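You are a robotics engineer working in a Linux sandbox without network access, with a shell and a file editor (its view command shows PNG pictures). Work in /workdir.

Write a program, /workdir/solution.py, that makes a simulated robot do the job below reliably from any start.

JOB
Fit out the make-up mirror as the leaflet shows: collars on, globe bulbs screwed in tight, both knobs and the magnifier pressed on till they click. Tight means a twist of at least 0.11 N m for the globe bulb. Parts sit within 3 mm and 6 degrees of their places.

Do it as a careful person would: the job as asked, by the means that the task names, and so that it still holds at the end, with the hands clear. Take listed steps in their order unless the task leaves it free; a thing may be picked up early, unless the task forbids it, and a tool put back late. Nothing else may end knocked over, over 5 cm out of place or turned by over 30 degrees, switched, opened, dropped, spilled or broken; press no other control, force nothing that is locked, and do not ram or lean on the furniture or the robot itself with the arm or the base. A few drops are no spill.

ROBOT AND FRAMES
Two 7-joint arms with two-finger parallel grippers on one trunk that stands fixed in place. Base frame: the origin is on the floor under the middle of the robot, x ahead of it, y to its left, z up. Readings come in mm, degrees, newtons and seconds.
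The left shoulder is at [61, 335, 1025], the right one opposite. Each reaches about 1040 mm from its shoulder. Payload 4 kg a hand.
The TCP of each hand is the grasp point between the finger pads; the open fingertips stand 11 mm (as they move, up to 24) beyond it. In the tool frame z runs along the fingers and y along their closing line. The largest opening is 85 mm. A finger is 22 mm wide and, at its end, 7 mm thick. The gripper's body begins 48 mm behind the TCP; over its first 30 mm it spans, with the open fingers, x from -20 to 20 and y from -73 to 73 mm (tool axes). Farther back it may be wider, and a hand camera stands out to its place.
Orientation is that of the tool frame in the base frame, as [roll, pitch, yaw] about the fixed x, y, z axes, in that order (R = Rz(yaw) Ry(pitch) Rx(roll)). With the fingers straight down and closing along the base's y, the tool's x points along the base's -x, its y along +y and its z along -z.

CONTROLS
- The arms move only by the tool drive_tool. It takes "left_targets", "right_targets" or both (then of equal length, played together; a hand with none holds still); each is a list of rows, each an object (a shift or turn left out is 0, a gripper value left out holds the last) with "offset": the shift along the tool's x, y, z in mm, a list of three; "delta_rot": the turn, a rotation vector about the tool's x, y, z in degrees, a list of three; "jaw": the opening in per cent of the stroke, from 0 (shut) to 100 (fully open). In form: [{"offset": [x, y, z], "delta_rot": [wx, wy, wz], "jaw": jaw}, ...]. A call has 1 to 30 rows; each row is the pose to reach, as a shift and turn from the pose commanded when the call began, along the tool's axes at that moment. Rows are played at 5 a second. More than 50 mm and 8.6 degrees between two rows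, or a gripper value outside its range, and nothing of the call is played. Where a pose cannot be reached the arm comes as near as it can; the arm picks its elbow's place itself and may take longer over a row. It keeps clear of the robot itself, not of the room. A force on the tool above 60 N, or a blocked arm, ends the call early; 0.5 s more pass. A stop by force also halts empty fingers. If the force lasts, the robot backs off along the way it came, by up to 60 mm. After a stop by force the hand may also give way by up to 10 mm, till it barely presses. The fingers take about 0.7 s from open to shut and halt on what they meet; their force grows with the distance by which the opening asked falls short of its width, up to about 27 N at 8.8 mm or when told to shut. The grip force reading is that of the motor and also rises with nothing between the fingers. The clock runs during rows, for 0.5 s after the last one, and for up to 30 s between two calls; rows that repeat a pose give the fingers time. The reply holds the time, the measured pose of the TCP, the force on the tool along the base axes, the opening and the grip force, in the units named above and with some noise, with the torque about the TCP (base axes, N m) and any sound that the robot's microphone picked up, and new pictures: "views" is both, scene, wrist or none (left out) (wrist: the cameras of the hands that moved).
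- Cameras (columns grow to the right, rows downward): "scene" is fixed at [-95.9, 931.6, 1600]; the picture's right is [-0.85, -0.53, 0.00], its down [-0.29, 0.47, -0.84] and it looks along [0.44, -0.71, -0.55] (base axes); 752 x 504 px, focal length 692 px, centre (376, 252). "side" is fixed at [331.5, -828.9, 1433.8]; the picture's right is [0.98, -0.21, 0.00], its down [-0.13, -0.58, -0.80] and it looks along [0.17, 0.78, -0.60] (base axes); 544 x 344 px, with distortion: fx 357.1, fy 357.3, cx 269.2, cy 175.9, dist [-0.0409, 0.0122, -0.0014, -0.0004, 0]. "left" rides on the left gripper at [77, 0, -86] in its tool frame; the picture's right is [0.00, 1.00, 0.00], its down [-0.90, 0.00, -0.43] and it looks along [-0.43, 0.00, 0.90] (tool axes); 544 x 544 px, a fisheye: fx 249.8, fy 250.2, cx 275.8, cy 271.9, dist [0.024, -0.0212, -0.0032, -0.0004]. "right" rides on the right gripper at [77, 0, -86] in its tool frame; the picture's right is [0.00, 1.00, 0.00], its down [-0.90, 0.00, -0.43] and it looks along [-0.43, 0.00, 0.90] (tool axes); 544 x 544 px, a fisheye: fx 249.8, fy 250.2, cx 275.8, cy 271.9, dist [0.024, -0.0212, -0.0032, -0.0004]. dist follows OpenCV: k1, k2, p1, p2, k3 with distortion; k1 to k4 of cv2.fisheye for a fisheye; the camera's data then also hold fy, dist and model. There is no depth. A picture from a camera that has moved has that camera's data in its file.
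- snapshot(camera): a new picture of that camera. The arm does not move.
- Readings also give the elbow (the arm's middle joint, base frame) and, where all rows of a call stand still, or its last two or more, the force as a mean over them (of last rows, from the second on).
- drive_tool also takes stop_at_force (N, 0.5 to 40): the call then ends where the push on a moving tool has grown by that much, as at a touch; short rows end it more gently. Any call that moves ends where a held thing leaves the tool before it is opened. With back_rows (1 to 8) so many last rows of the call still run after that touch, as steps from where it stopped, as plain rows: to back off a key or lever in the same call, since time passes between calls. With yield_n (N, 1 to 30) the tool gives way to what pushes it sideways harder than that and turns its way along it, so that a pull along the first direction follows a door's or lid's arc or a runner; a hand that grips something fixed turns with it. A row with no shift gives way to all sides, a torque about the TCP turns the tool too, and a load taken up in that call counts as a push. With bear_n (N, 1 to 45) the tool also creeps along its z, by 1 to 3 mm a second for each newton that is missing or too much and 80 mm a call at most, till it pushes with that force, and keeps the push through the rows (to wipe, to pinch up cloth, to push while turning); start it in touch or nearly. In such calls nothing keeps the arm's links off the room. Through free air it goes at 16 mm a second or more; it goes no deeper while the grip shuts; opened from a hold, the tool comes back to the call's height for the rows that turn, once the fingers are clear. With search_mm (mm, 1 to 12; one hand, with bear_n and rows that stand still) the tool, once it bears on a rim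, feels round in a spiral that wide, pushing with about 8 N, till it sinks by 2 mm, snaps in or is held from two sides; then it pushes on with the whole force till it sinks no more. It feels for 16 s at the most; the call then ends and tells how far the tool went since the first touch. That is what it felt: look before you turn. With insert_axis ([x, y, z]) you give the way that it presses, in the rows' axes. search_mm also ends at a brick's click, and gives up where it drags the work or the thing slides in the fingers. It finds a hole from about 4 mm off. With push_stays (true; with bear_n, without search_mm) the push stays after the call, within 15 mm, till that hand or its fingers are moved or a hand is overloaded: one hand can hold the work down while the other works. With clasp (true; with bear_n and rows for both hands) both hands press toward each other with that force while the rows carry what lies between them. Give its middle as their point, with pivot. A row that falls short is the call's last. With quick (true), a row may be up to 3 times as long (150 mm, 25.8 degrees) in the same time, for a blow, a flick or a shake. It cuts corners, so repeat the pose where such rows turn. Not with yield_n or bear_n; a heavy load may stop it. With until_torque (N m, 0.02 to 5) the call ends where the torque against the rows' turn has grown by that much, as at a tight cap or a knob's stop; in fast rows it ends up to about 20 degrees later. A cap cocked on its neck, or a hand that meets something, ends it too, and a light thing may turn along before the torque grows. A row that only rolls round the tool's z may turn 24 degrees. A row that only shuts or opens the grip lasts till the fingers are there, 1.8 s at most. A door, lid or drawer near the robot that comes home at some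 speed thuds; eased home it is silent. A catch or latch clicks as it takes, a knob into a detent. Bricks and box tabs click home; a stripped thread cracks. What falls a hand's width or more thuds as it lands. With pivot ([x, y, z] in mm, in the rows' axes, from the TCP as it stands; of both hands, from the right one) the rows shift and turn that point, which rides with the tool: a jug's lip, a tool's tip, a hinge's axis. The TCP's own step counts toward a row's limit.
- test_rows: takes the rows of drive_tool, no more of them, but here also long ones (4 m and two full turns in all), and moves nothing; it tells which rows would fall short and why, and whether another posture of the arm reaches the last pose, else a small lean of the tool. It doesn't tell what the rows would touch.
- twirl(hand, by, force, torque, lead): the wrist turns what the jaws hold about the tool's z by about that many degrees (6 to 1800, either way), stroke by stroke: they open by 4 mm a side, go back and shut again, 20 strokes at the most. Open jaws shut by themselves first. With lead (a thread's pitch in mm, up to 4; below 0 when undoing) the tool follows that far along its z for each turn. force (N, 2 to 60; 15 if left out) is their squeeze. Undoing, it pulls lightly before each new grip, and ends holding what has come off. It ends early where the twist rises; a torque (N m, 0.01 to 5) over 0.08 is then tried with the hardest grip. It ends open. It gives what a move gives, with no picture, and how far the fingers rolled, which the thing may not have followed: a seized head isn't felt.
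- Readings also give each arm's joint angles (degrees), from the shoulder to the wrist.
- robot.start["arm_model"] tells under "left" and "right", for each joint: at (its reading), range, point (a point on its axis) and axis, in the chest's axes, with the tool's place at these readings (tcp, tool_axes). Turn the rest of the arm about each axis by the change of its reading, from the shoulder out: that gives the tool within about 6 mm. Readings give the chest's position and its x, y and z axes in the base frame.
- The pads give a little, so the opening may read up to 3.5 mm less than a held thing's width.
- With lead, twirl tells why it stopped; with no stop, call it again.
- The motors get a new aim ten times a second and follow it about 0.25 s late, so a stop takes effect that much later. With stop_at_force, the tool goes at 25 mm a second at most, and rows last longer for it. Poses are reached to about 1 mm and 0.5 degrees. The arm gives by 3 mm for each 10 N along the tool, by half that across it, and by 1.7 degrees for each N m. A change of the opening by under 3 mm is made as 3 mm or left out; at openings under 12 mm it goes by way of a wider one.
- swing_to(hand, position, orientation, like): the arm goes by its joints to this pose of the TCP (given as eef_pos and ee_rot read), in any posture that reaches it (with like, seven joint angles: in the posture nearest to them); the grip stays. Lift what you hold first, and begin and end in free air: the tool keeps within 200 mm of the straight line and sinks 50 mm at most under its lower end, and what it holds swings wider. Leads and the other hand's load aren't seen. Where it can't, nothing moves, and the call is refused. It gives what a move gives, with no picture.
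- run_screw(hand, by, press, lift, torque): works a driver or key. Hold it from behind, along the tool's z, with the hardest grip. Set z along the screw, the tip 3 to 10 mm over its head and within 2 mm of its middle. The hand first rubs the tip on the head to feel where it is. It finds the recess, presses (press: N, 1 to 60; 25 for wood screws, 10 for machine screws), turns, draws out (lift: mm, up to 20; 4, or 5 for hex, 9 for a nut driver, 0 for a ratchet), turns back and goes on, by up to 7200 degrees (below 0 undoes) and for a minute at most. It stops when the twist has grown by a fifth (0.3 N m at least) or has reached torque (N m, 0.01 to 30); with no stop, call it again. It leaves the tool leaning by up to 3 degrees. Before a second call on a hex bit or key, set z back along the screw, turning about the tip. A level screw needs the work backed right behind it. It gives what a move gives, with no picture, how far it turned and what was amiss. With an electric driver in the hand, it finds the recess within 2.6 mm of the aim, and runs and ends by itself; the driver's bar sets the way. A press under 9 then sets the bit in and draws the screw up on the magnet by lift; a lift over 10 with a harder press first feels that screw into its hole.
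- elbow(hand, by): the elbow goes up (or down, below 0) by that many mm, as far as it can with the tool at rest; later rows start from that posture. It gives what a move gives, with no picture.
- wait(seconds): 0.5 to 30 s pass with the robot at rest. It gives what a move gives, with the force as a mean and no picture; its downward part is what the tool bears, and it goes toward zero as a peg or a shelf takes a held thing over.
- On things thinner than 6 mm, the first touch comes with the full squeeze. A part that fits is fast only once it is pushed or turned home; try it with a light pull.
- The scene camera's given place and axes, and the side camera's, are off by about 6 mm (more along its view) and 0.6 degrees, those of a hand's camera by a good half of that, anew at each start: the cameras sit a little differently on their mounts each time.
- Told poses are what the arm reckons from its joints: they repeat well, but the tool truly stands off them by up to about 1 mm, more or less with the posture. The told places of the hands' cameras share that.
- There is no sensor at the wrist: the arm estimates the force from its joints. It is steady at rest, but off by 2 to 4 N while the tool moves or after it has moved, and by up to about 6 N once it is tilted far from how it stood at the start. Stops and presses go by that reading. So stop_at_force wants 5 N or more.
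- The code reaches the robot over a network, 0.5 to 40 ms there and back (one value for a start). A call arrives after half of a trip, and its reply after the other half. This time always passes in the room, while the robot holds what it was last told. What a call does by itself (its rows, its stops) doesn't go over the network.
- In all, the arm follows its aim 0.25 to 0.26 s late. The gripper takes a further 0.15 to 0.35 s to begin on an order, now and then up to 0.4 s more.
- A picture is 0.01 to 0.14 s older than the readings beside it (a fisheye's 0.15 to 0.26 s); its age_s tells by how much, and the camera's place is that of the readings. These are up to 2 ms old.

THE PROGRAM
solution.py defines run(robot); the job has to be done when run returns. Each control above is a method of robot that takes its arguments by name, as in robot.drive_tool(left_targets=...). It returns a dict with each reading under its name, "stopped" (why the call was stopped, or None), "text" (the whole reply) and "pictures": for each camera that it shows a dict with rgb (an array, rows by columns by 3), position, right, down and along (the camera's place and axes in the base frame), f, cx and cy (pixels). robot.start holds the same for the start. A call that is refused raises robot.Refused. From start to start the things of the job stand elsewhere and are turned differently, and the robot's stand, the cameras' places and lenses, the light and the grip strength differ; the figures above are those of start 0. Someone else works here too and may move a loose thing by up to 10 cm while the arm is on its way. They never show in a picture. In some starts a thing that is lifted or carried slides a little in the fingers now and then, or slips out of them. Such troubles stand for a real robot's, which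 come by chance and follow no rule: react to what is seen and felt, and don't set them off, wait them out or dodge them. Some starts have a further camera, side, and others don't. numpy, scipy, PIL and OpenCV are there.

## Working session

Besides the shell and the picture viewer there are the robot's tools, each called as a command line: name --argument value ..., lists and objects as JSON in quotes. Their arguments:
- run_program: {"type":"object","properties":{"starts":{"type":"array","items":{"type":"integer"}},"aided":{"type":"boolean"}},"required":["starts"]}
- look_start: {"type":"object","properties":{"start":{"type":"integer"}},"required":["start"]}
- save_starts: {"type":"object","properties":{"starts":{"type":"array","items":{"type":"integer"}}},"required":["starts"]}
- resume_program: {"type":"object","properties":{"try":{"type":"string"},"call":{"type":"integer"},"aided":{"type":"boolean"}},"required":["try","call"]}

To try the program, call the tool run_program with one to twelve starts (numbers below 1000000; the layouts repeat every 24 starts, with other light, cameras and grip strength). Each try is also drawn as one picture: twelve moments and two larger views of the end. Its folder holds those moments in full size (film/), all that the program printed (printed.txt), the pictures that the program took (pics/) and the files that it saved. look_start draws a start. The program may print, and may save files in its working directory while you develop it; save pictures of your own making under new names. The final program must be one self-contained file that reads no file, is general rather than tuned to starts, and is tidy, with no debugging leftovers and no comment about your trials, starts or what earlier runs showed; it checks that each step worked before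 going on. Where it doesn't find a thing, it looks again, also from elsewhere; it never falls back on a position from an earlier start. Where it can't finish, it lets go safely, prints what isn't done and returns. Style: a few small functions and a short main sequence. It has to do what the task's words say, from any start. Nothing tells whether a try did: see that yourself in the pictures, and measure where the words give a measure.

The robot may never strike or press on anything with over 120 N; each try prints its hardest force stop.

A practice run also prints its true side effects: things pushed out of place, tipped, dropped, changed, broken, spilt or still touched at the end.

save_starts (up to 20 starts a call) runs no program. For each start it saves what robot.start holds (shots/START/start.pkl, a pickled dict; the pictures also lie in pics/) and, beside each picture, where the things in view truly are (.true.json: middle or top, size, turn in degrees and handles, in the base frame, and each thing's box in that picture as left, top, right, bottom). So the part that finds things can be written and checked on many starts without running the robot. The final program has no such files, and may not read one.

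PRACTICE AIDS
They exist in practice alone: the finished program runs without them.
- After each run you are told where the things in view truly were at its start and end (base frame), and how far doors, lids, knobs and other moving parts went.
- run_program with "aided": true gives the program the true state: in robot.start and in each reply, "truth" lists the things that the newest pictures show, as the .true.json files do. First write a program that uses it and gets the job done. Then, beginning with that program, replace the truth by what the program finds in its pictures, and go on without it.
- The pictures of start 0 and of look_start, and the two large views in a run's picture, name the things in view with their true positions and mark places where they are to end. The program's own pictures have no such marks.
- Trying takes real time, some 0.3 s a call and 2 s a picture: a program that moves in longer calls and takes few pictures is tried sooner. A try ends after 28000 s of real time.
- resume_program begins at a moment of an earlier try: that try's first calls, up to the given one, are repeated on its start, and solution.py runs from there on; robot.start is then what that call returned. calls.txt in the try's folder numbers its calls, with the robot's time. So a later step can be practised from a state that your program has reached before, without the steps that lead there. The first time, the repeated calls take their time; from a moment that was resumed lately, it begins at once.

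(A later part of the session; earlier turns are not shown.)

```bash
cd /workdir; ls; wc -l src/*.py; cat mk.sh; cat src/p1_see.py
```

```text
b1.py
b10.py
b11.py
b12.py
b12_0.pkl
b12_1.pkl
b12_2.pkl
b12_3.pkl
b13.py
b2.py
b3.py
b4.py
b5.py
b6.py
b7.py
b8.py
b9.py
base.py
bench.pkl
cal.pkl
cal0.npy
clean.py
d1.py
ex1.py
ex10.py
ex2.py
ex3.py
ex4.py
ex5.py
ex6.py
ex7.py
ex8.py
ex9.py
g1.py
g2.py
g3.py
g4.py
g5.py
g6.py
geo.py
lay.py
lg.sh
lm.py
mk.sh
mkbench.py
mont.py
o1.txt
o2.txt
pics
rp.py
runs
scans.pkl
sh1.py
shots
solution.py
src
src_v1
src_v2
src_v3
start0
t1.py
t2.pkl
t2.py
t3.py
t4.py
t5.py
t6.py
t7.py
t8.py
t9.pkl
t9.py
tab.py
v
vt.py
z1.py
z2.py
z3.py
z4.py
   87 src/dbg.py
  287 src/p1_see.py
   60 src/p2_find.py
  153 src/p3_plan.py
  121 src/p4_arm.py
  390 src/p5_job.py
   10 src/x1.py
 1108 total
#!/bin/bash
cd /workdir; cat src/p[1-9]_*.py > clean.py
if [ "$1" = final ]; then cp clean.py solution.py; else cat clean.py src/dbg.py $@ > solution.py; fi
python -m pyflakes clean.py 2>/dev/null; python -c "import clean"; wc -l clean.py
"""Fits out the make-up mirror: magnifier, knobs, collars, then bulbs. Lengths are in mm, angles in degrees."""
import re
from contextlib import suppress
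from dataclasses import dataclass, replace
from itertools import product

import cv2
import numpy as np
from scipy.ndimage import maximum_filter1d
from scipy.optimize import least_squares
from scipy.spatial.transform import Rotation

UP = np.array([0.0, 0.0, 1.0])
RANDOM = np.random.default_rng(0)

# Heights above the floor.
TABLE, MAT, TRAY, FRAME = 800, 805, 825, 833
# Where the parts' centres belong, from the mirror's middle: x to its top, y to its left, z above the floor.
SOCKETS = [(x, y) for y in (118, -118) for x in (95, 20, -55)]
PLACES = {
    'magnifier': [(-98, 0, 843)],
    'knob': [(-100, -62, 842), (-100, 62, 842)],
    'collar': [(x, y, 839.5) for x, y in SOCKETS],
    'bulb': [(x, y, 879) for x, y in SOCKETS],
}
# The sockets, the spindles and the magnifier's ring, by their tops and radii.
FIXTURES = [((x, y, 849), 11) for x, y in SOCKETS] + [((-100, -62, 846), 4), ((-100, 62, 846), 4), ((-98, 0, 840), 31)]
# Radius and half height of the parts. A bulb's centre is that of its globe; its axis points away from its base.
SIZES = {'magnifier': (26, 10), 'knob': (11.5, 8.5), 'collar': (18, 6.5), 'bulb': (20, 20)}
# A bulb as a chain of balls (place on the axis, radius), and the rings that show on its stem.
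BALLS = np.array([(0, 20.2), (-21, 10.4), (-31, 6.5), (-34, 6.5), (-37, 6.5)])
STEM = np.array([(-41.5, 6.2), (-27.5, 6.5), (-27, 8.5), (-17, 11.2)])
# The visible edges of the other things, as cylinders (radius, from, to) along the axis.
EDGES = {
    'socket': [(10.8, -8, 7)],
    'magnifier': [(22.8, 10, 10), (26.2, -8, 9.5)],
    'knob': [(8.25, 8.7, 8.7), (11.5, -8.5, 7)],
    'collar': [(11, 6.5, 6.5), (17.2, 3.8, 6.2), (17.9, -6.5, 5)],
}
# The least evidence on which a thing is believed to be there.
SURE = {'socket': 0.4, 'magnifier': 0.3, 'knob': 0.38, 'collar': 0.3, 'bulb': 0.3}
# How far above its place a part rests when it misses its way in, and the force that takes it home.
FITS = {'magnifier': (7, 28), 'knob': (11, 22), 'collar': (16, 7), 'bulb': (7, 6)}
CLICKING = 'magnifier', 'knob'
# How much higher than a tight bulb one stands that is just set in, its sinking each turn, and one stroke of the hand.
THREAD, PITCH, STROKE = 7, 2.8, 80
# Spots from which the whole table round the mirror is seen.
SPOTS = [(x, y, 820) for y in (0, 140, -140, 280, -280, 420, -420, 550, -550) for x in (-85, 45, 160)
         if x < 160 or abs(y) > 215]


class Trouble(Exception):
    """A step did not work as it should."""


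@dataclass(eq=False)
class Thing:
    kind: str
    centre: np.ndarray
    axis: np.ndarray
    score: float = 0.0


@dataclass(eq=False)
class Place:
    """A spot on the mirror, whether its part is on it, and whether that part is home: clicked, seated or tight."""
    kind: str
    spot: tuple
    filled: bool = False
    home: bool = False
    turned: float = 0.0

    def part(self, mirror):
        rise = max(THREAD - PITCH * self.turned / 360, 0) if self.kind == 'bulb' else 0
        return Thing(self.kind, on_mirror(mirror, self.spot) + rise * UP, UP)


# ---------------------------------------------------------------- geometry

def dot(a, b):
    return np.einsum('...i,...i', a, b)


def length(v):
    return np.sqrt(dot(v, v))


def unit(v):
    return v / (length(v)[..., None] + 1e-9)


def angle(a, b):
    return np.degrees(np.arccos(np.clip(dot(unit(a), unit(b)), -1, 1)))


def bearing(v):
    return np.degrees(np.arctan2(v[..., 1], v[..., 0]))


def turn(vector):
    return Rotation.from_rotvec(vector, degrees=True).as_matrix()


def turn_vector(rotation):
    return Rotation.from_matrix(rotation).as_rotvec(degrees=True)


def swing(start, end):
    """The rotation vector of the shortest turn from one direction to another."""
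    return unit(np.cross(start, end)) * angle(start, end)


def posture(heading, tilt):
    """Tool axes for fingers that point down and, by tilt, toward a heading, with the camera in front."""
    return turn(np.multiply.outer(heading, UP)) @ turn(np.multiply.outer(tilt, (0, -1, 0))) @ np.diag([1, -1, -1])


def short_of(position, rotation):
    """A hand position somewhat short of another, from which the camera sees past the fingers to their goal."""
    return position - 45 * unit(rotation[:, 0] * (1, 1, 0))


def on_mirror(pose, points):
    """Takes points from the mirror's frame to the base frame; its pose is x, y and its turn."""
    return np.asarray(points, float) @ turn(pose[2] * UP).T + (pose[0], pose[1], 0)


def from_mirror(pose, points):
    return (points - (pose[0], pose[1], 0)) @ turn(pose[2] * UP)


def grid_around(spot, reach, step):
    steps = np.arange(-reach, reach + 1, step)
    return np.stack(np.meshgrid(spot[0] + steps, spot[1] + steps, 0.0, indexing='ij'), -1)[:, :, 0]


def fingertip(opening):
    """How far the fingertips stand beyond the TCP."""
    return 11 + 0.94 * (np.sqrt(57.15 ** 2 - (opening / 2 - 4.8) ** 2) - 43)


def hand_boxes(opening):
    """The hand as the surface points of boxes in the tool frame: fingers and palm, then camera and wrist."""
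    y, z = opening / 2, fingertip(opening)
    finger = [(11, y, y + 7.5, z - 38, z), (14, y, y + 14, z - 42, z - 28), (14, y, y + 22, z - 48, z - 35),
              (20, y - 8, y + 32, z - 65, z - 43), (20, 15, 72, -100, -60)]
    boxes = [((-x, x), (side * a, side * b), (c, d)) for x, a, b, c, d in finger for side in (1, -1)]
    boxes += [((-30, 30), (-38, 38), (-105, -62)), ((-54, -32), (-17, 17), (-121, -85)),
              ((40, 98), (-13, 13), (-116, -85)), ((0, 81), (-45, 45), (-171, -138)),
              ((-38, 38), (-30, 30), (-200, -104)), ((-44, 44), (-36, 36), (-350, -200))]
    grids = [np.stack(np.meshgrid(*[np.linspace(a, b, int(abs(b - a) / (5 - box[2][1] / 12)) + 2) for a, b in box]), -1)
             for box in boxes]
    return [grid[np.isclose(grid[..., None], box).any((-1, -2))] for grid, box in zip(grids, boxes)]


# ---------------------------------------------------------------- seeing

class View:
    """A picture of a hand's fisheye camera: its tints, its roughness and its edges, save for the hand and glare."""

    def __init__(self, picture, mount, position, rotation, opening):
        self.picture, self.rgb = picture, picture['rgb'].astype(np.float32)
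        self.correct(mount)
        middle = round(picture['cx']), round(picture['cy'])
        self.free = cv2.circle(np.zeros(self.rgb.shape[:2], np.float32), middle, 255, 1, -1)
        for box in hand_boxes(opening)[:11]:
            pixels = self.pixel(position + box @ rotation.T).round().astype(np.int32)
            cv2.fillConvexPoly(self.free, cv2.convexHull(pixels), 0)
        blown_out = cv2.erode(np.float32(self.rgb.min(2) > 247), None, iterations=2)
        self.free = cv2.erode(self.free, None) * (1 - blown_out)
        smooth = cv2.GaussianBlur(np.sqrt(self.rgb + 10), None, 0.7)
        gx, gy = (cv2.Scharr(smooth, -1, *order) / 32 for order in ((1, 0), (0, 1)))
        a, b = dot(gx, gx) - dot(gy, gy), 2 * dot(gx, gy)
        strongest = cv2.dilate(np.hypot(a, b), None) + 0.03
        self.sharp = np.dstack([a / strongest, b / strongest, np.ones_like(a)]) * self.free[..., None]
        self.blurred = cv2.GaussianBlur(self.sharp, None, 1.5)
        grey = 2 * np.log(smooth).mean(2)
        self.tint = 2 * np.log(smooth) - grey[..., None]
        self.rough = np.tanh(20 * cv2.GaussianBlur(abs(grey - cv2.GaussianBlur(grey, None, 2)), None, 1))

    def correct(self, mount):
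        """Moves the told camera by a shift and a turn in its own axes."""
        u, _, v = np.linalg.svd(np.stack([self.picture[name] for name in ('right', 'down', 'along')], 1))
        self.eye = self.picture['position'] + u @ v @ mount[:3]
        self.axes = u @ v @ turn(mount[3:])

    def pixel(self, points):
        lens, local = self.picture, (points - self.eye) @ self.axes
        radius = length(local[..., :2]) + 1e-9
        theta = np.minimum(np.arctan2(radius, local[..., 2]), 1.4)
        scale = theta * np.polyval([*lens['dist'][::-1], 1], theta ** 2) / radius
        return local[..., :2] * scale[..., None] * (lens['f'], lens['fy']) + (lens['cx'], lens['cy'])


def sample(image, pixels):
    return cv2.remap(image, pixels.astype(np.float32), None, cv2.INTER_LINEAR)


def circle(normal, toward):
    """The radial and tangent directions of points on circles round these normals."""
    side = unit(np.cross(normal, toward + (0.01, 0.02, 0)))
    front, phi = np.cross(side, normal), np.linspace(0, 2 * np.pi, 24, endpoint=False)[:, None] + 0.13
    return np.cos(phi) * front + np.sin(phi) * side, np.cos(phi) * side - np.sin(phi) * front


def outline(shape, centres, axes, eye):
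    """Points on the edges that an eye sees of a shape at many poses, with their tangents and weights."""
    centres, axes = centres[:, None], axes[:, None]
    sight = eye - centres
    if shape == 'bulb':
        radial, tangents = circle(unit(sight), axes)
        return centres + BALLS[0, 1] * unit(radial + 20 * sight / dot(sight, sight)[..., None]), tangents, 1
    radial, tangents = circle(axes, sight)
    if shape in EDGES:
        rims = [radius * radial + axes * np.where(
                    (dot(radial, sight) > radius) == (dot(axes, sight) > high), low, high)[..., None]
                for radius, low, high in EDGES[shape]]
        return centres + np.hstack(rims), np.hstack([tangents] * len(rims)), 1
    along = np.linspace(-41, -18, 24)[:, None]
    flanks = along * axes + np.interp(along, *STEM.T) * np.resize((1, -1), (24, 1)) * unit(np.cross(axes, sight))
    points = np.hstack([height * axes + radius * radial for height, radius in STEM] + [flanks])
    facing, rays = dot(radial - axes / 2, sight) > 0, unit(points - sight)
    shown = np.hstack([facing] * len(STEM) + [np.ones_like(facing)])
    behind_globe = (length(np.cross(rays, sight)) < 20) & (dot(points, rays) > 0)
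    return centres + points, np.hstack([tangents] * len(STEM) + [axes + 0 * flanks]), shown & ~behind_globe


def evidence(views, shape, centres, axes, sharp=True):
    """For each pose, how well the pictures' edges follow the shape's: about 0.5 if well, below 0 if not at all."""
    scores = []
    for view in views:
        points, tangents, weights = outline(shape, centres, axes, view.eye)
        pixels = view.pixel(points)
        tx, ty = np.moveaxis(unit(view.pixel(points + tangents) - pixels), -1, 0)
        a, b, free = np.moveaxis(sample(view.sharp if sharp else view.blurred, pixels), -1, 0)
        scores.append((weights * (a * (ty * ty - tx * tx) - 2 * b * tx * ty - 0.15 * free)).mean(1))
    return np.mean(scores, 0)


def refine(views, thing, shift, lean):
    """The best fitting pose near that of the thing; shift and lean tell how far off that may be."""
    scale = np.r_[np.broadcast_to(shift, 3), np.full(3, np.radians(lean))]
    mean, spread = np.zeros(6), np.eye(6)
    for step in range(12):
        tries = mean + RANDOM.standard_normal((240, 6)) @ spread
        centres, axes = thing.centre + (tries * scale)[:, :3], unit(thing.axis + (tries * scale)[:, 3:])
        scores = evidence(views, thing.kind, centres, axes, sharp=step > 2) - 0.002 * dot(tries, tries)
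        best = tries[np.argsort(-scores)[:24]]
        spread = np.linalg.cholesky((best - mean).T @ (best - mean) / len(best) + 1e-6 * np.eye(6)).T
        mean = best.mean(0)
    centre, axis = thing.centre + (mean * scale)[:3], unit(thing.axis + (mean * scale)[3:])
    return Thing(thing.kind, centre, axis, evidence(views, thing.kind, centre[None], axis[None])[0])


def locate_mirror(view, marks):
    """The mirror's rough pose, at which the picture shows the most of its marks (kind and spot on the mirror)."""
    grid = grid_around((680, 0), 330, 3)
    maps = {(kind, z): np.array([evidence([view], kind, row + z * UP, UP + 0 * row, sharp=False) for row in grid])
            for kind, z in {(kind, spot[2]) for kind, spot in marks}}
    maps = {key: cv2.dilate(scores, None) for key, scores in maps.items()}
    best, pose = -np.inf, None
    for yaw in range(-40, 41):
        shifts = [(on_mirror((0, 0, yaw), spot)[:2] / 3).round().astype(int) for _, spot in marks]
        fit = np.mean([np.roll(maps[kind, spot[2]], -shift, (0, 1)) for (kind, spot), shift in zip(marks, shifts)], 0)
        if fit.max() > best:
            best, pose = fit.max(), np.r_[grid.reshape(-1, 3)[fit.argmax(), :2], yaw]
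    return pose


def register(views, marks, pose, mount, leeway):
    """The mirror's pose and the error of the camera's mount as the marks show them, and how many marks agree.

    The leeway tells how far the shift and turn of the mirror, and those of the mount, may be off.
    """
    def errors(x):
        for view in views:
            view.correct(x[3:])
        misses = [view.pixel(on_mirror(x, spot)) - pixel for view, spot, pixel in seen]
        return np.r_[np.ravel(misses), (x - start) / np.repeat(leeway, (2, 1, 3, 3))]

    best = start = np.r_[pose, mount]
    for shift in np.arange(leeway[0], 1, -3):
        fits = [(view, spot, refine([view], Thing(kind, on_mirror(best, spot), UP), (shift, shift, 0), 0))
                for view in views for kind, spot in marks]
        seen = [(view, spot, view.pixel(fit.centre)) for view, spot, fit in fits if fit.score > 0.7 * SURE[fit.kind]]
        best = least_squares(errors, best, loss='cauchy', f_scale=shift / 2).x
    return best[:3], best[3:], sum(length(errors(best)[:-9].reshape(-1, 2)) < 1.5)
```

```bash
cd /workdir; cat src/p2_find.py src/p3_plan.py src/p4_arm.py
```

```text
def inner(view, image, centres, radius):
    """The mean of an image on a ring round each of some centres."""
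    radial = circle(unit(view.eye - centres[0]), UP)[0][::3]
    return sample(image, view.pixel(centres[:, None] + radius * radial)).mean(1)


def is_real(views, thing, ground):
    """Whether a fit is good and not sunk into the table or the mirror. A globe also has to be smooth."""
    if thing.kind == 'bulb' and np.mean([inner(view, view.rough, thing.centre[None], 9) for view in views]) > 0.5:
        return False
    floor = FRAME if ground(thing.centre) == FRAME else TABLE
    return thing.score > SURE[thing.kind] and thing.centre[2] > floor + SIZES[thing.kind][1] - 3.5


def find(views, kind, ground, spot, reach):
    """All things of a kind within reach of a spot."""
    grid = grid_around(spot, reach, 2.5)
    inside = length((grid - spot)[..., :2]) <= reach
    points = grid[inside] + (np.maximum(ground(grid[inside]), MAT - 2) + SIZES[kind][1])[:, None] * UP
    guesses = []
    for rise in (0, 12, 28) if kind == 'bulb' else (0, 12):
        scores = np.zeros(inside.shape, np.float32)
        scores[inside] = evidence(views, kind, points + rise * UP, UP + 0 * points, sharp=False)
        peaks = ((scores == cv2.dilate(scores, np.ones((7, 7)))) & (scores > 0.03))[inside]
        guesses += [Thing(kind, p + rise * UP, UP, s) for p, s in zip(points[peaks], scores[inside][peaks])]
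    fits = [refine(views, guess, (2, 2, 4), 12) for guess in sorted(guesses, key=lambda g: -g.score)[:18]]
    return [fit for fit in fits if is_real(views, fit, ground)]


def stem_scores(view, globe, axes):
    """How well each axis suits a bulb: its stem has edges and the globe's tint, and its base is rough."""
    pale = np.exp(-(length(view.tint - inner(view, view.tint, globe[None], 10)) / 0.12) ** 2)
    tinted = np.mean([inner(view, pale, globe + along * axes, 0.75 * radius) for along, radius in BALLS[1:]], 0)
    return 3 * evidence([view], 'stem', globe + 0 * axes, axes) + tinted + inner(view, pale * view.rough, globe - 34 * axes, 3)


def with_axis(views, thing, ground):
    """The thing with its axis settled: upright if it nearly is, and for a lying bulb as its stem shows."""
    if thing.kind != 'bulb':
        return replace(thing, axis=UP) if angle(thing.axis, UP) < 5 else thing
    if thing.centre[2] > max(ground(thing.centre) + 25, TRAY + 20):
        return replace(thing, axis=UP)
    axis = np.zeros(3)
    for spread, count in ((1, 1), (0.05, 60)):
        axes = unit(RANDOM.normal(axis, spread, (4000, 3)))
        axes = axes[(thing.centre - 42 * axes)[:, 2] > ground(thing.centre - 42 * axes) - 6]
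        scores = sum(stem_scores(view, thing.centre, axes) for view in views)
        axis = unit(axes[np.argsort(-scores)[:count]].mean(0))
    return replace(thing, axis=axis)


def distinct(things):
    """The best of the things that overlap each other."""
    kept = []
    for thing in sorted(things, key=lambda t: -t.score):
        if all(length((thing.centre - other.centre)[:2]) > 20 for other in kept):
            kept.append(thing)
    return kept


# ---------------------------------------------------------------- planning

@dataclass
class Grip:
    """A way to hold a part: the hand's tilt against its axis, its width there and its centre in the tool frame."""
    tilt: float
    width: float
    centre: np.ndarray
    cost: float
    roll: float = 0.0

    def rotation(self, heading):
        return posture(heading, self.tilt) @ turn(self.roll * UP)

    @property
    def axis(self):
        return UP @ self.rotation(0)

    @property
    def opening(self):
        return self.width + 12


def rim_grips(kind):
    """Grips on a flat part's rim, with the fingertips' lowest corners at some depth under its top."""
    (radius, half), grips = SIZES[kind], []
    for tilt, depth in product(range(10, 60, 5), (11, 9, 7)):
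        corner = 11 * min(1, tilt / 45)
        sunk = depth - half - (11 - corner) * np.sin(np.radians(tilt))
        centre = (-corner, 0, fingertip(2 * radius)) + sunk * (posture(0, tilt).T @ UP)
        grips.append(Grip(tilt, 2 * radius, centre, (11 - depth) / 3 + (tilt / 40) ** 2))
    return grips


def presses(kind):
    """Ways to set the shut fingers on the middle of a flat part's top."""
    return [Grip(tilt, 0, (-11, 0, fingertip(0)) - SIZES[kind][1] * (posture(0, tilt).T @ UP), (tilt / 20) ** 2)
            for tilt in range(10, 60, 5)]


def globe_grips(least, most, depths=(9, 5, 2)):
    """Grips on a globe, with the fingertips at some depth past its middle."""
    return [Grip(tilt, 40, (fingertip(40) - depth) * UP, (tilt / 45) ** 2 + (9 - depth) ** 2 / 14)
            for tilt in range(least, most + 1, 5) for depth in depths]


def plain_grips(kind):
    """Grips by which a part can go straight to its place."""
    return globe_grips(-65, 65) if kind == 'bulb' else rim_grips(kind)


def turning_grips():
    """Grips for screwing a bulb in: the more upright the hand, the less the arm has to swing."""
    return [replace(grip, cost=6 * grip.cost) for grip in globe_grips(0, 45, (9, 5))]


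def gap_grips():
    """Grips for a bulb that lies in a narrow gap: on its two ends, across its base, or askew on its globe."""
    ways = [(62, 12, 90, 0), (13, 40, 0, 0), (62, 12, 90, 6), (62, 12, 90, -6), (40, 0, 22, 0), (40, 0, -22, 0),
            (60, 11, 78, 0), (60, 11, 102, 0)]
    grips = []
    for tilt, (rank, (width, along, roll, aside)) in product((-90, -78, 78, 90), enumerate(ways)):
        grip = Grip(tilt, width, (aside, 0, fingertip(width) - 5), rank, roll)
        grips.append(replace(grip, centre=grip.centre + along * grip.axis))
    return grips


def body_points(kind, centre, axis):
    """Points on a part's surface."""
    if kind == 'bulb':
        rays = unit(np.array([ray for ray in product((-1, 0, 1), repeat=3) if any(ray)]))
        return np.vstack([centre + along * axis + radius * rays for along, radius in BALLS])
    radius, half = SIZES[kind]
    return np.vstack([centre - half * axis + share * radius * circle(axis, axis)[0] for share in (0.5, 1)])


class Relief:
    """A height map of all that the hand has to keep off, once with a narrow and once with a wide margin."""

    def __init__(self, pose, ground, things):
        grid = grid_around(pose, 700, 2)
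        self.corner = grid[0, 0, :2]
        x, y, _ = np.moveaxis(from_mirror(pose, grid), -1, 0)
        leaflet = np.where(abs(y) < 215, np.minimum(MAT + 1.8 * (x - 145), 1080), 0)
        top = np.max([ground(grid), leaflet, np.where(abs(y) > 620, 920, 0)], 0)
        knolls = [(on_mirror(pose, spot), radius, 0) for spot, radius in FIXTURES]
        for thing in things:
            if thing.kind == 'bulb':
                knolls += [(thing.centre + along * thing.axis, radius, 1) for along, radius in BALLS]
            else:
                radius, half = SIZES[thing.kind]
                knolls.append((thing.centre + (half + radius * length(thing.axis[:2])) * UP, radius, 0))
        for centre, radius, dome in knolls:
            window = tuple(slice(max(k - 17, 0), max(k + 17, 0)) for k in self.cell(centre))
            inside = radius ** 2 - length((grid[window] - centre)[..., :2]) ** 2
            top[window] = np.maximum(top[window], (inside > 0) * (centre[2] + dome * np.sqrt(abs(inside))))
        self.maps = [cv2.dilate(top, cv2.getStructuringElement(cv2.MORPH_ELLIPSE, (n, n))) for n in (3, 9)]

    def cell(self, points):
        return np.clip(((points[..., :2] - self.corner) / 2).round().astype(int), 0, 700)

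    def floor(self, spot):
        """The height of the bare table or mat round a spot, or None if there is anything else."""
        around = spot + np.vstack([radius * circle(UP, UP)[0] for radius in (15, 30, 45)])
        heights = self.maps[0][tuple(self.cell(around).T)]
        return heights[0] if heights.max() == heights.min() <= MAT else None

    def gaps(self, positions, rotations, points):
        """The least height of tool points over the narrow and the wide map, for each of many hand poses."""
        placed = positions[:, None] + points @ np.swapaxes(rotations, 1, 2)
        i, j = np.moveaxis(self.cell(placed), -1, 0)
        lowered = placed[..., 2] - 0.03 * np.maximum(-points[:, 2], 0)
        return [(lowered - top[i, j]).min(1) for top in self.maps]


def strain(shoulder, positions, rotations):
    """How awkward hand poses are for an arm with its elbow up; infinite where they are out of its reach."""
    wrist = positions - 309.5 * rotations[..., 2] - shoulder
    span, lifted = length(wrist), length(wrist + 60 * UP)
    crook = np.degrees(np.arccos(np.clip((314 ** 2 + span ** 2 - 421 ** 2) / (628 * span), -1, 1)))
    m = np.swapaxes(posture(bearing(wrist), 180 - angle(wrist, UP) - crook), 1, 2) @ rotations
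    bend = angle(m[..., 2], UP)
    twist = np.degrees(np.arctan2(m[:, 1, 0] - m[:, 0, 1], m[:, 0, 0] + m[:, 1, 1]))
    cost = (twist / 70) ** 2 + (bend / 100) ** 4 + np.maximum(lifted - 670, 0) / 25
    return np.where((lifted < 722) & (span > 300) & (bend < 100) & (abs(twist) < 125), cost, np.inf)


def best_pose(shoulder, relief, thing, grip, sweep=0):
    """The cost and hand pose of the best heading for a grip on a thing, with room to turn by sweep to each side."""
    rotations = turn(swing(UP, thing.axis)) @ grip.rotation(np.arange(0, 360, 10))
    positions = thing.centre - rotations @ grip.centre
    cost = strain(shoulder, positions, rotations)
    near = np.isfinite(cost)
    points = np.vstack(hand_boxes(grip.opening) + hand_boxes(grip.width)[:2])
    narrow, wide = relief.gaps(positions[near], rotations[near], points)
    cost[near] += np.where(narrow > 0.8, np.clip(-wide / 2, 0, 3), np.inf)
    cost = maximum_filter1d(cost, 1 + 2 * (sweep // 10), mode='wrap')
    k = cost.argmin()
    return cost[k], (positions[k], rotations[k])


def plan_move(shoulder, relief, thing, goal, grips, sweep):
    """The best grip for taking a thing to a goal, with the hand's poses at both ends, or None."""
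    best, plan = np.inf, None
    for grip in sorted(grips, key=lambda g: g.cost):
        if grip.cost < best:
            pick_cost, pick = best_pose(shoulder, relief, thing, grip, sweep)
            put_cost, put = best_pose(shoulder, relief, goal, grip, sweep) if pick_cost < best else (np.inf, None)
            if grip.cost + pick_cost + put_cost < best:
                best, plan = grip.cost + pick_cost + put_cost, (grip, pick, put)
    return plan


# ---------------------------------------------------------------- moving

class Arm:
    def __init__(self, robot, side):
        self.robot, self.side = robot, side
        self.sign = 1 if side == 'left' else -1
        self.shoulder = np.array([61, 335 * self.sign, 1025])
        self.mount = np.zeros(6)
        self.parked, self.clicks = False, 0
        self.read(robot.start)

    def read(self, reply):
        self.position = np.array(reply[f'{self.side}_eef_pos'], float)
        self.rotation = Rotation.from_euler('xyz', reply[f'{self.side}_ee_rot'], degrees=True).as_matrix()
        self.width, self.joints = reply[f'{self.side}_width'], reply[f'{self.side}_joint angles']
        self.clicks += bool(re.search('heard.*(snap|click)', reply['text']))
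        return reply['stopped']

    def call(self, control, **arguments):
        """Runs one of the robot's controls. Returns why it stopped early, if it did."""
        self.parked = False
        try:
            return self.read(control(**arguments))
        except self.robot.Refused as refusal:
            raise Trouble(refusal) from None

    def drive(self, rows, **options):
        return self.call(self.robot.drive_tool, **{f'{self.side}_targets': rows}, **options)

    def jaw(self, opening):
        self.drive([{'jaw': min(opening / 0.85, 100)}])

    def line(self, start, end, step=45):
        """Poses along a straight line. The hand leans over directly and rolls the way round that the wrist allows."""
        ends = []
        for position, rotation in (start, end):
            lean, ahead = swing(-UP, rotation[:, 2]), bearing(position - self.shoulder)
            yaw = bearing(turn(-lean) @ rotation[:, 0])
            ends.append(np.r_[position, lean, ahead + (yaw - ahead + 180) % 360 - 180])
        change = ends[1] - ends[0]
        count = int(max(length(change[:3]) / step, length(change[3:]) / 7)) + 1
        return [(x[:3], turn(x[3:6]) @ posture(x[6], 0)) for x in np.linspace(*ends, count + 1)[1:]]

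    def follow(self, poses, **options):
        for k in range(0, len(poses), 22):
            rows = [{'offset': ((position - self.position) @ self.rotation).tolist(),
                     'delta_rot': turn_vector(self.rotation.T @ rotation).tolist()}
                    for position, rotation in poses[k:k + 22]]
            stopped = self.drive(rows, **options)
            if stopped:
                return stopped

    def miss(self, position, rotation):
        """How far the hand is from a pose, in mm or degrees."""
        return max(length(position - self.position), length(turn_vector(self.rotation.T @ rotation)))

    def go(self, position, rotation=None, within=5):
        """A straight move through free air, which has to arrive."""
        goal = position, self.rotation if rotation is None else rotation
        for near in (0.4, within, within):
            if self.miss(*goal) > near and self.follow(self.line((self.position, self.rotation), goal) + [goal]):
                raise Trouble(f'the {self.side} hand met something')
        if self.miss(*goal) > max(within, 3):
            raise Trouble(f'the {self.side} hand did not reach its pose')

    def lower(self, depth, force):
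        """Goes gently down, until the hand meets the force. Tells whether it did."""
        poses = [(self.position - share * depth * UP, self.rotation) for share in np.linspace(0.05, 1, 20)]
        return bool(self.follow(poses, stop_at_force=force))

    def take(self, position, rotation):
        """Comes down to a pose with open fingers, and shuts them."""
        self.go(position + 25 * UP, rotation, within=1.2)
        if self.lower(self.position[2] - position[2], 10) and self.position[2] > position[2] + 2:
            raise Trouble('the fingers met something on their way down')
        self.jaw(0)

    def let_go(self):
        self.jaw(self.width + 12)
        self.go(self.position + 45 * UP)

    def cross(self, relief, position, rotation, load=None):
        """Goes up and across to above a pose, as low as the hand and its load clear everything."""
        points = np.vstack(hand_boxes(self.width) + ([] if load is None else [load]))
        for height in max(self.position[2], position[2]) + np.arange(0, 200, 4):
            start, end = np.r_[self.position[:2], height], np.r_[position[:2], height]
            poses = self.line((start, self.rotation), (end, rotation), step=8)
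            if relief.gaps(*map(np.array, zip(*poses)), points)[1].min() > (15 if load is None else 8):
                break
        self.go(start)
        self.go(end, rotation)

    def travel(self, relief, position, rotation, load=None, within=5):
        self.cross(relief, position, rotation, load)
        self.go(position, rotation, within)

    def park(self):
        """Swings the empty hand to its own side, with the arm in its easiest posture."""
        if not self.parked:
            if self.position[2] < 990:
                self.go(np.r_[self.position[:2] - 50 * unit(self.position - self.shoulder)[:2], 1000], within=30)
            self.call(self.robot.swing_to, hand=self.side, position=[450, 430 * self.sign, 1030],
                      orientation=[180, -15, 0], like=[-17, 10, 0, 105, 0, 50, 17 * self.sign])
            self.parked = True

    def look(self):
        self.drive([{}])
        picture = self.robot.snapshot(camera=self.side)['pictures'][self.side]
        return View(picture, self.mount, self.position, self.rotation, self.width)

    def viewpoint(self, spot, aside=0, roll=0, dip=0):
        """A hand pose from which the camera sees a spot, dip degrees from the fingers' direction."""
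        for tilt in range(15, 65, 5):
            rotation = posture(bearing(spot - self.shoulder), tilt) @ turn(roll * UP)
            position = spot - rotation @ (230 * turn((0, -dip, 0)) @ UP + (77, aside, -86))
            position[2] = max(position[2], 935)
            if strain(self.shoulder, position[None], rotation[None])[0] < np.inf:
                break
        return position, rotation
```

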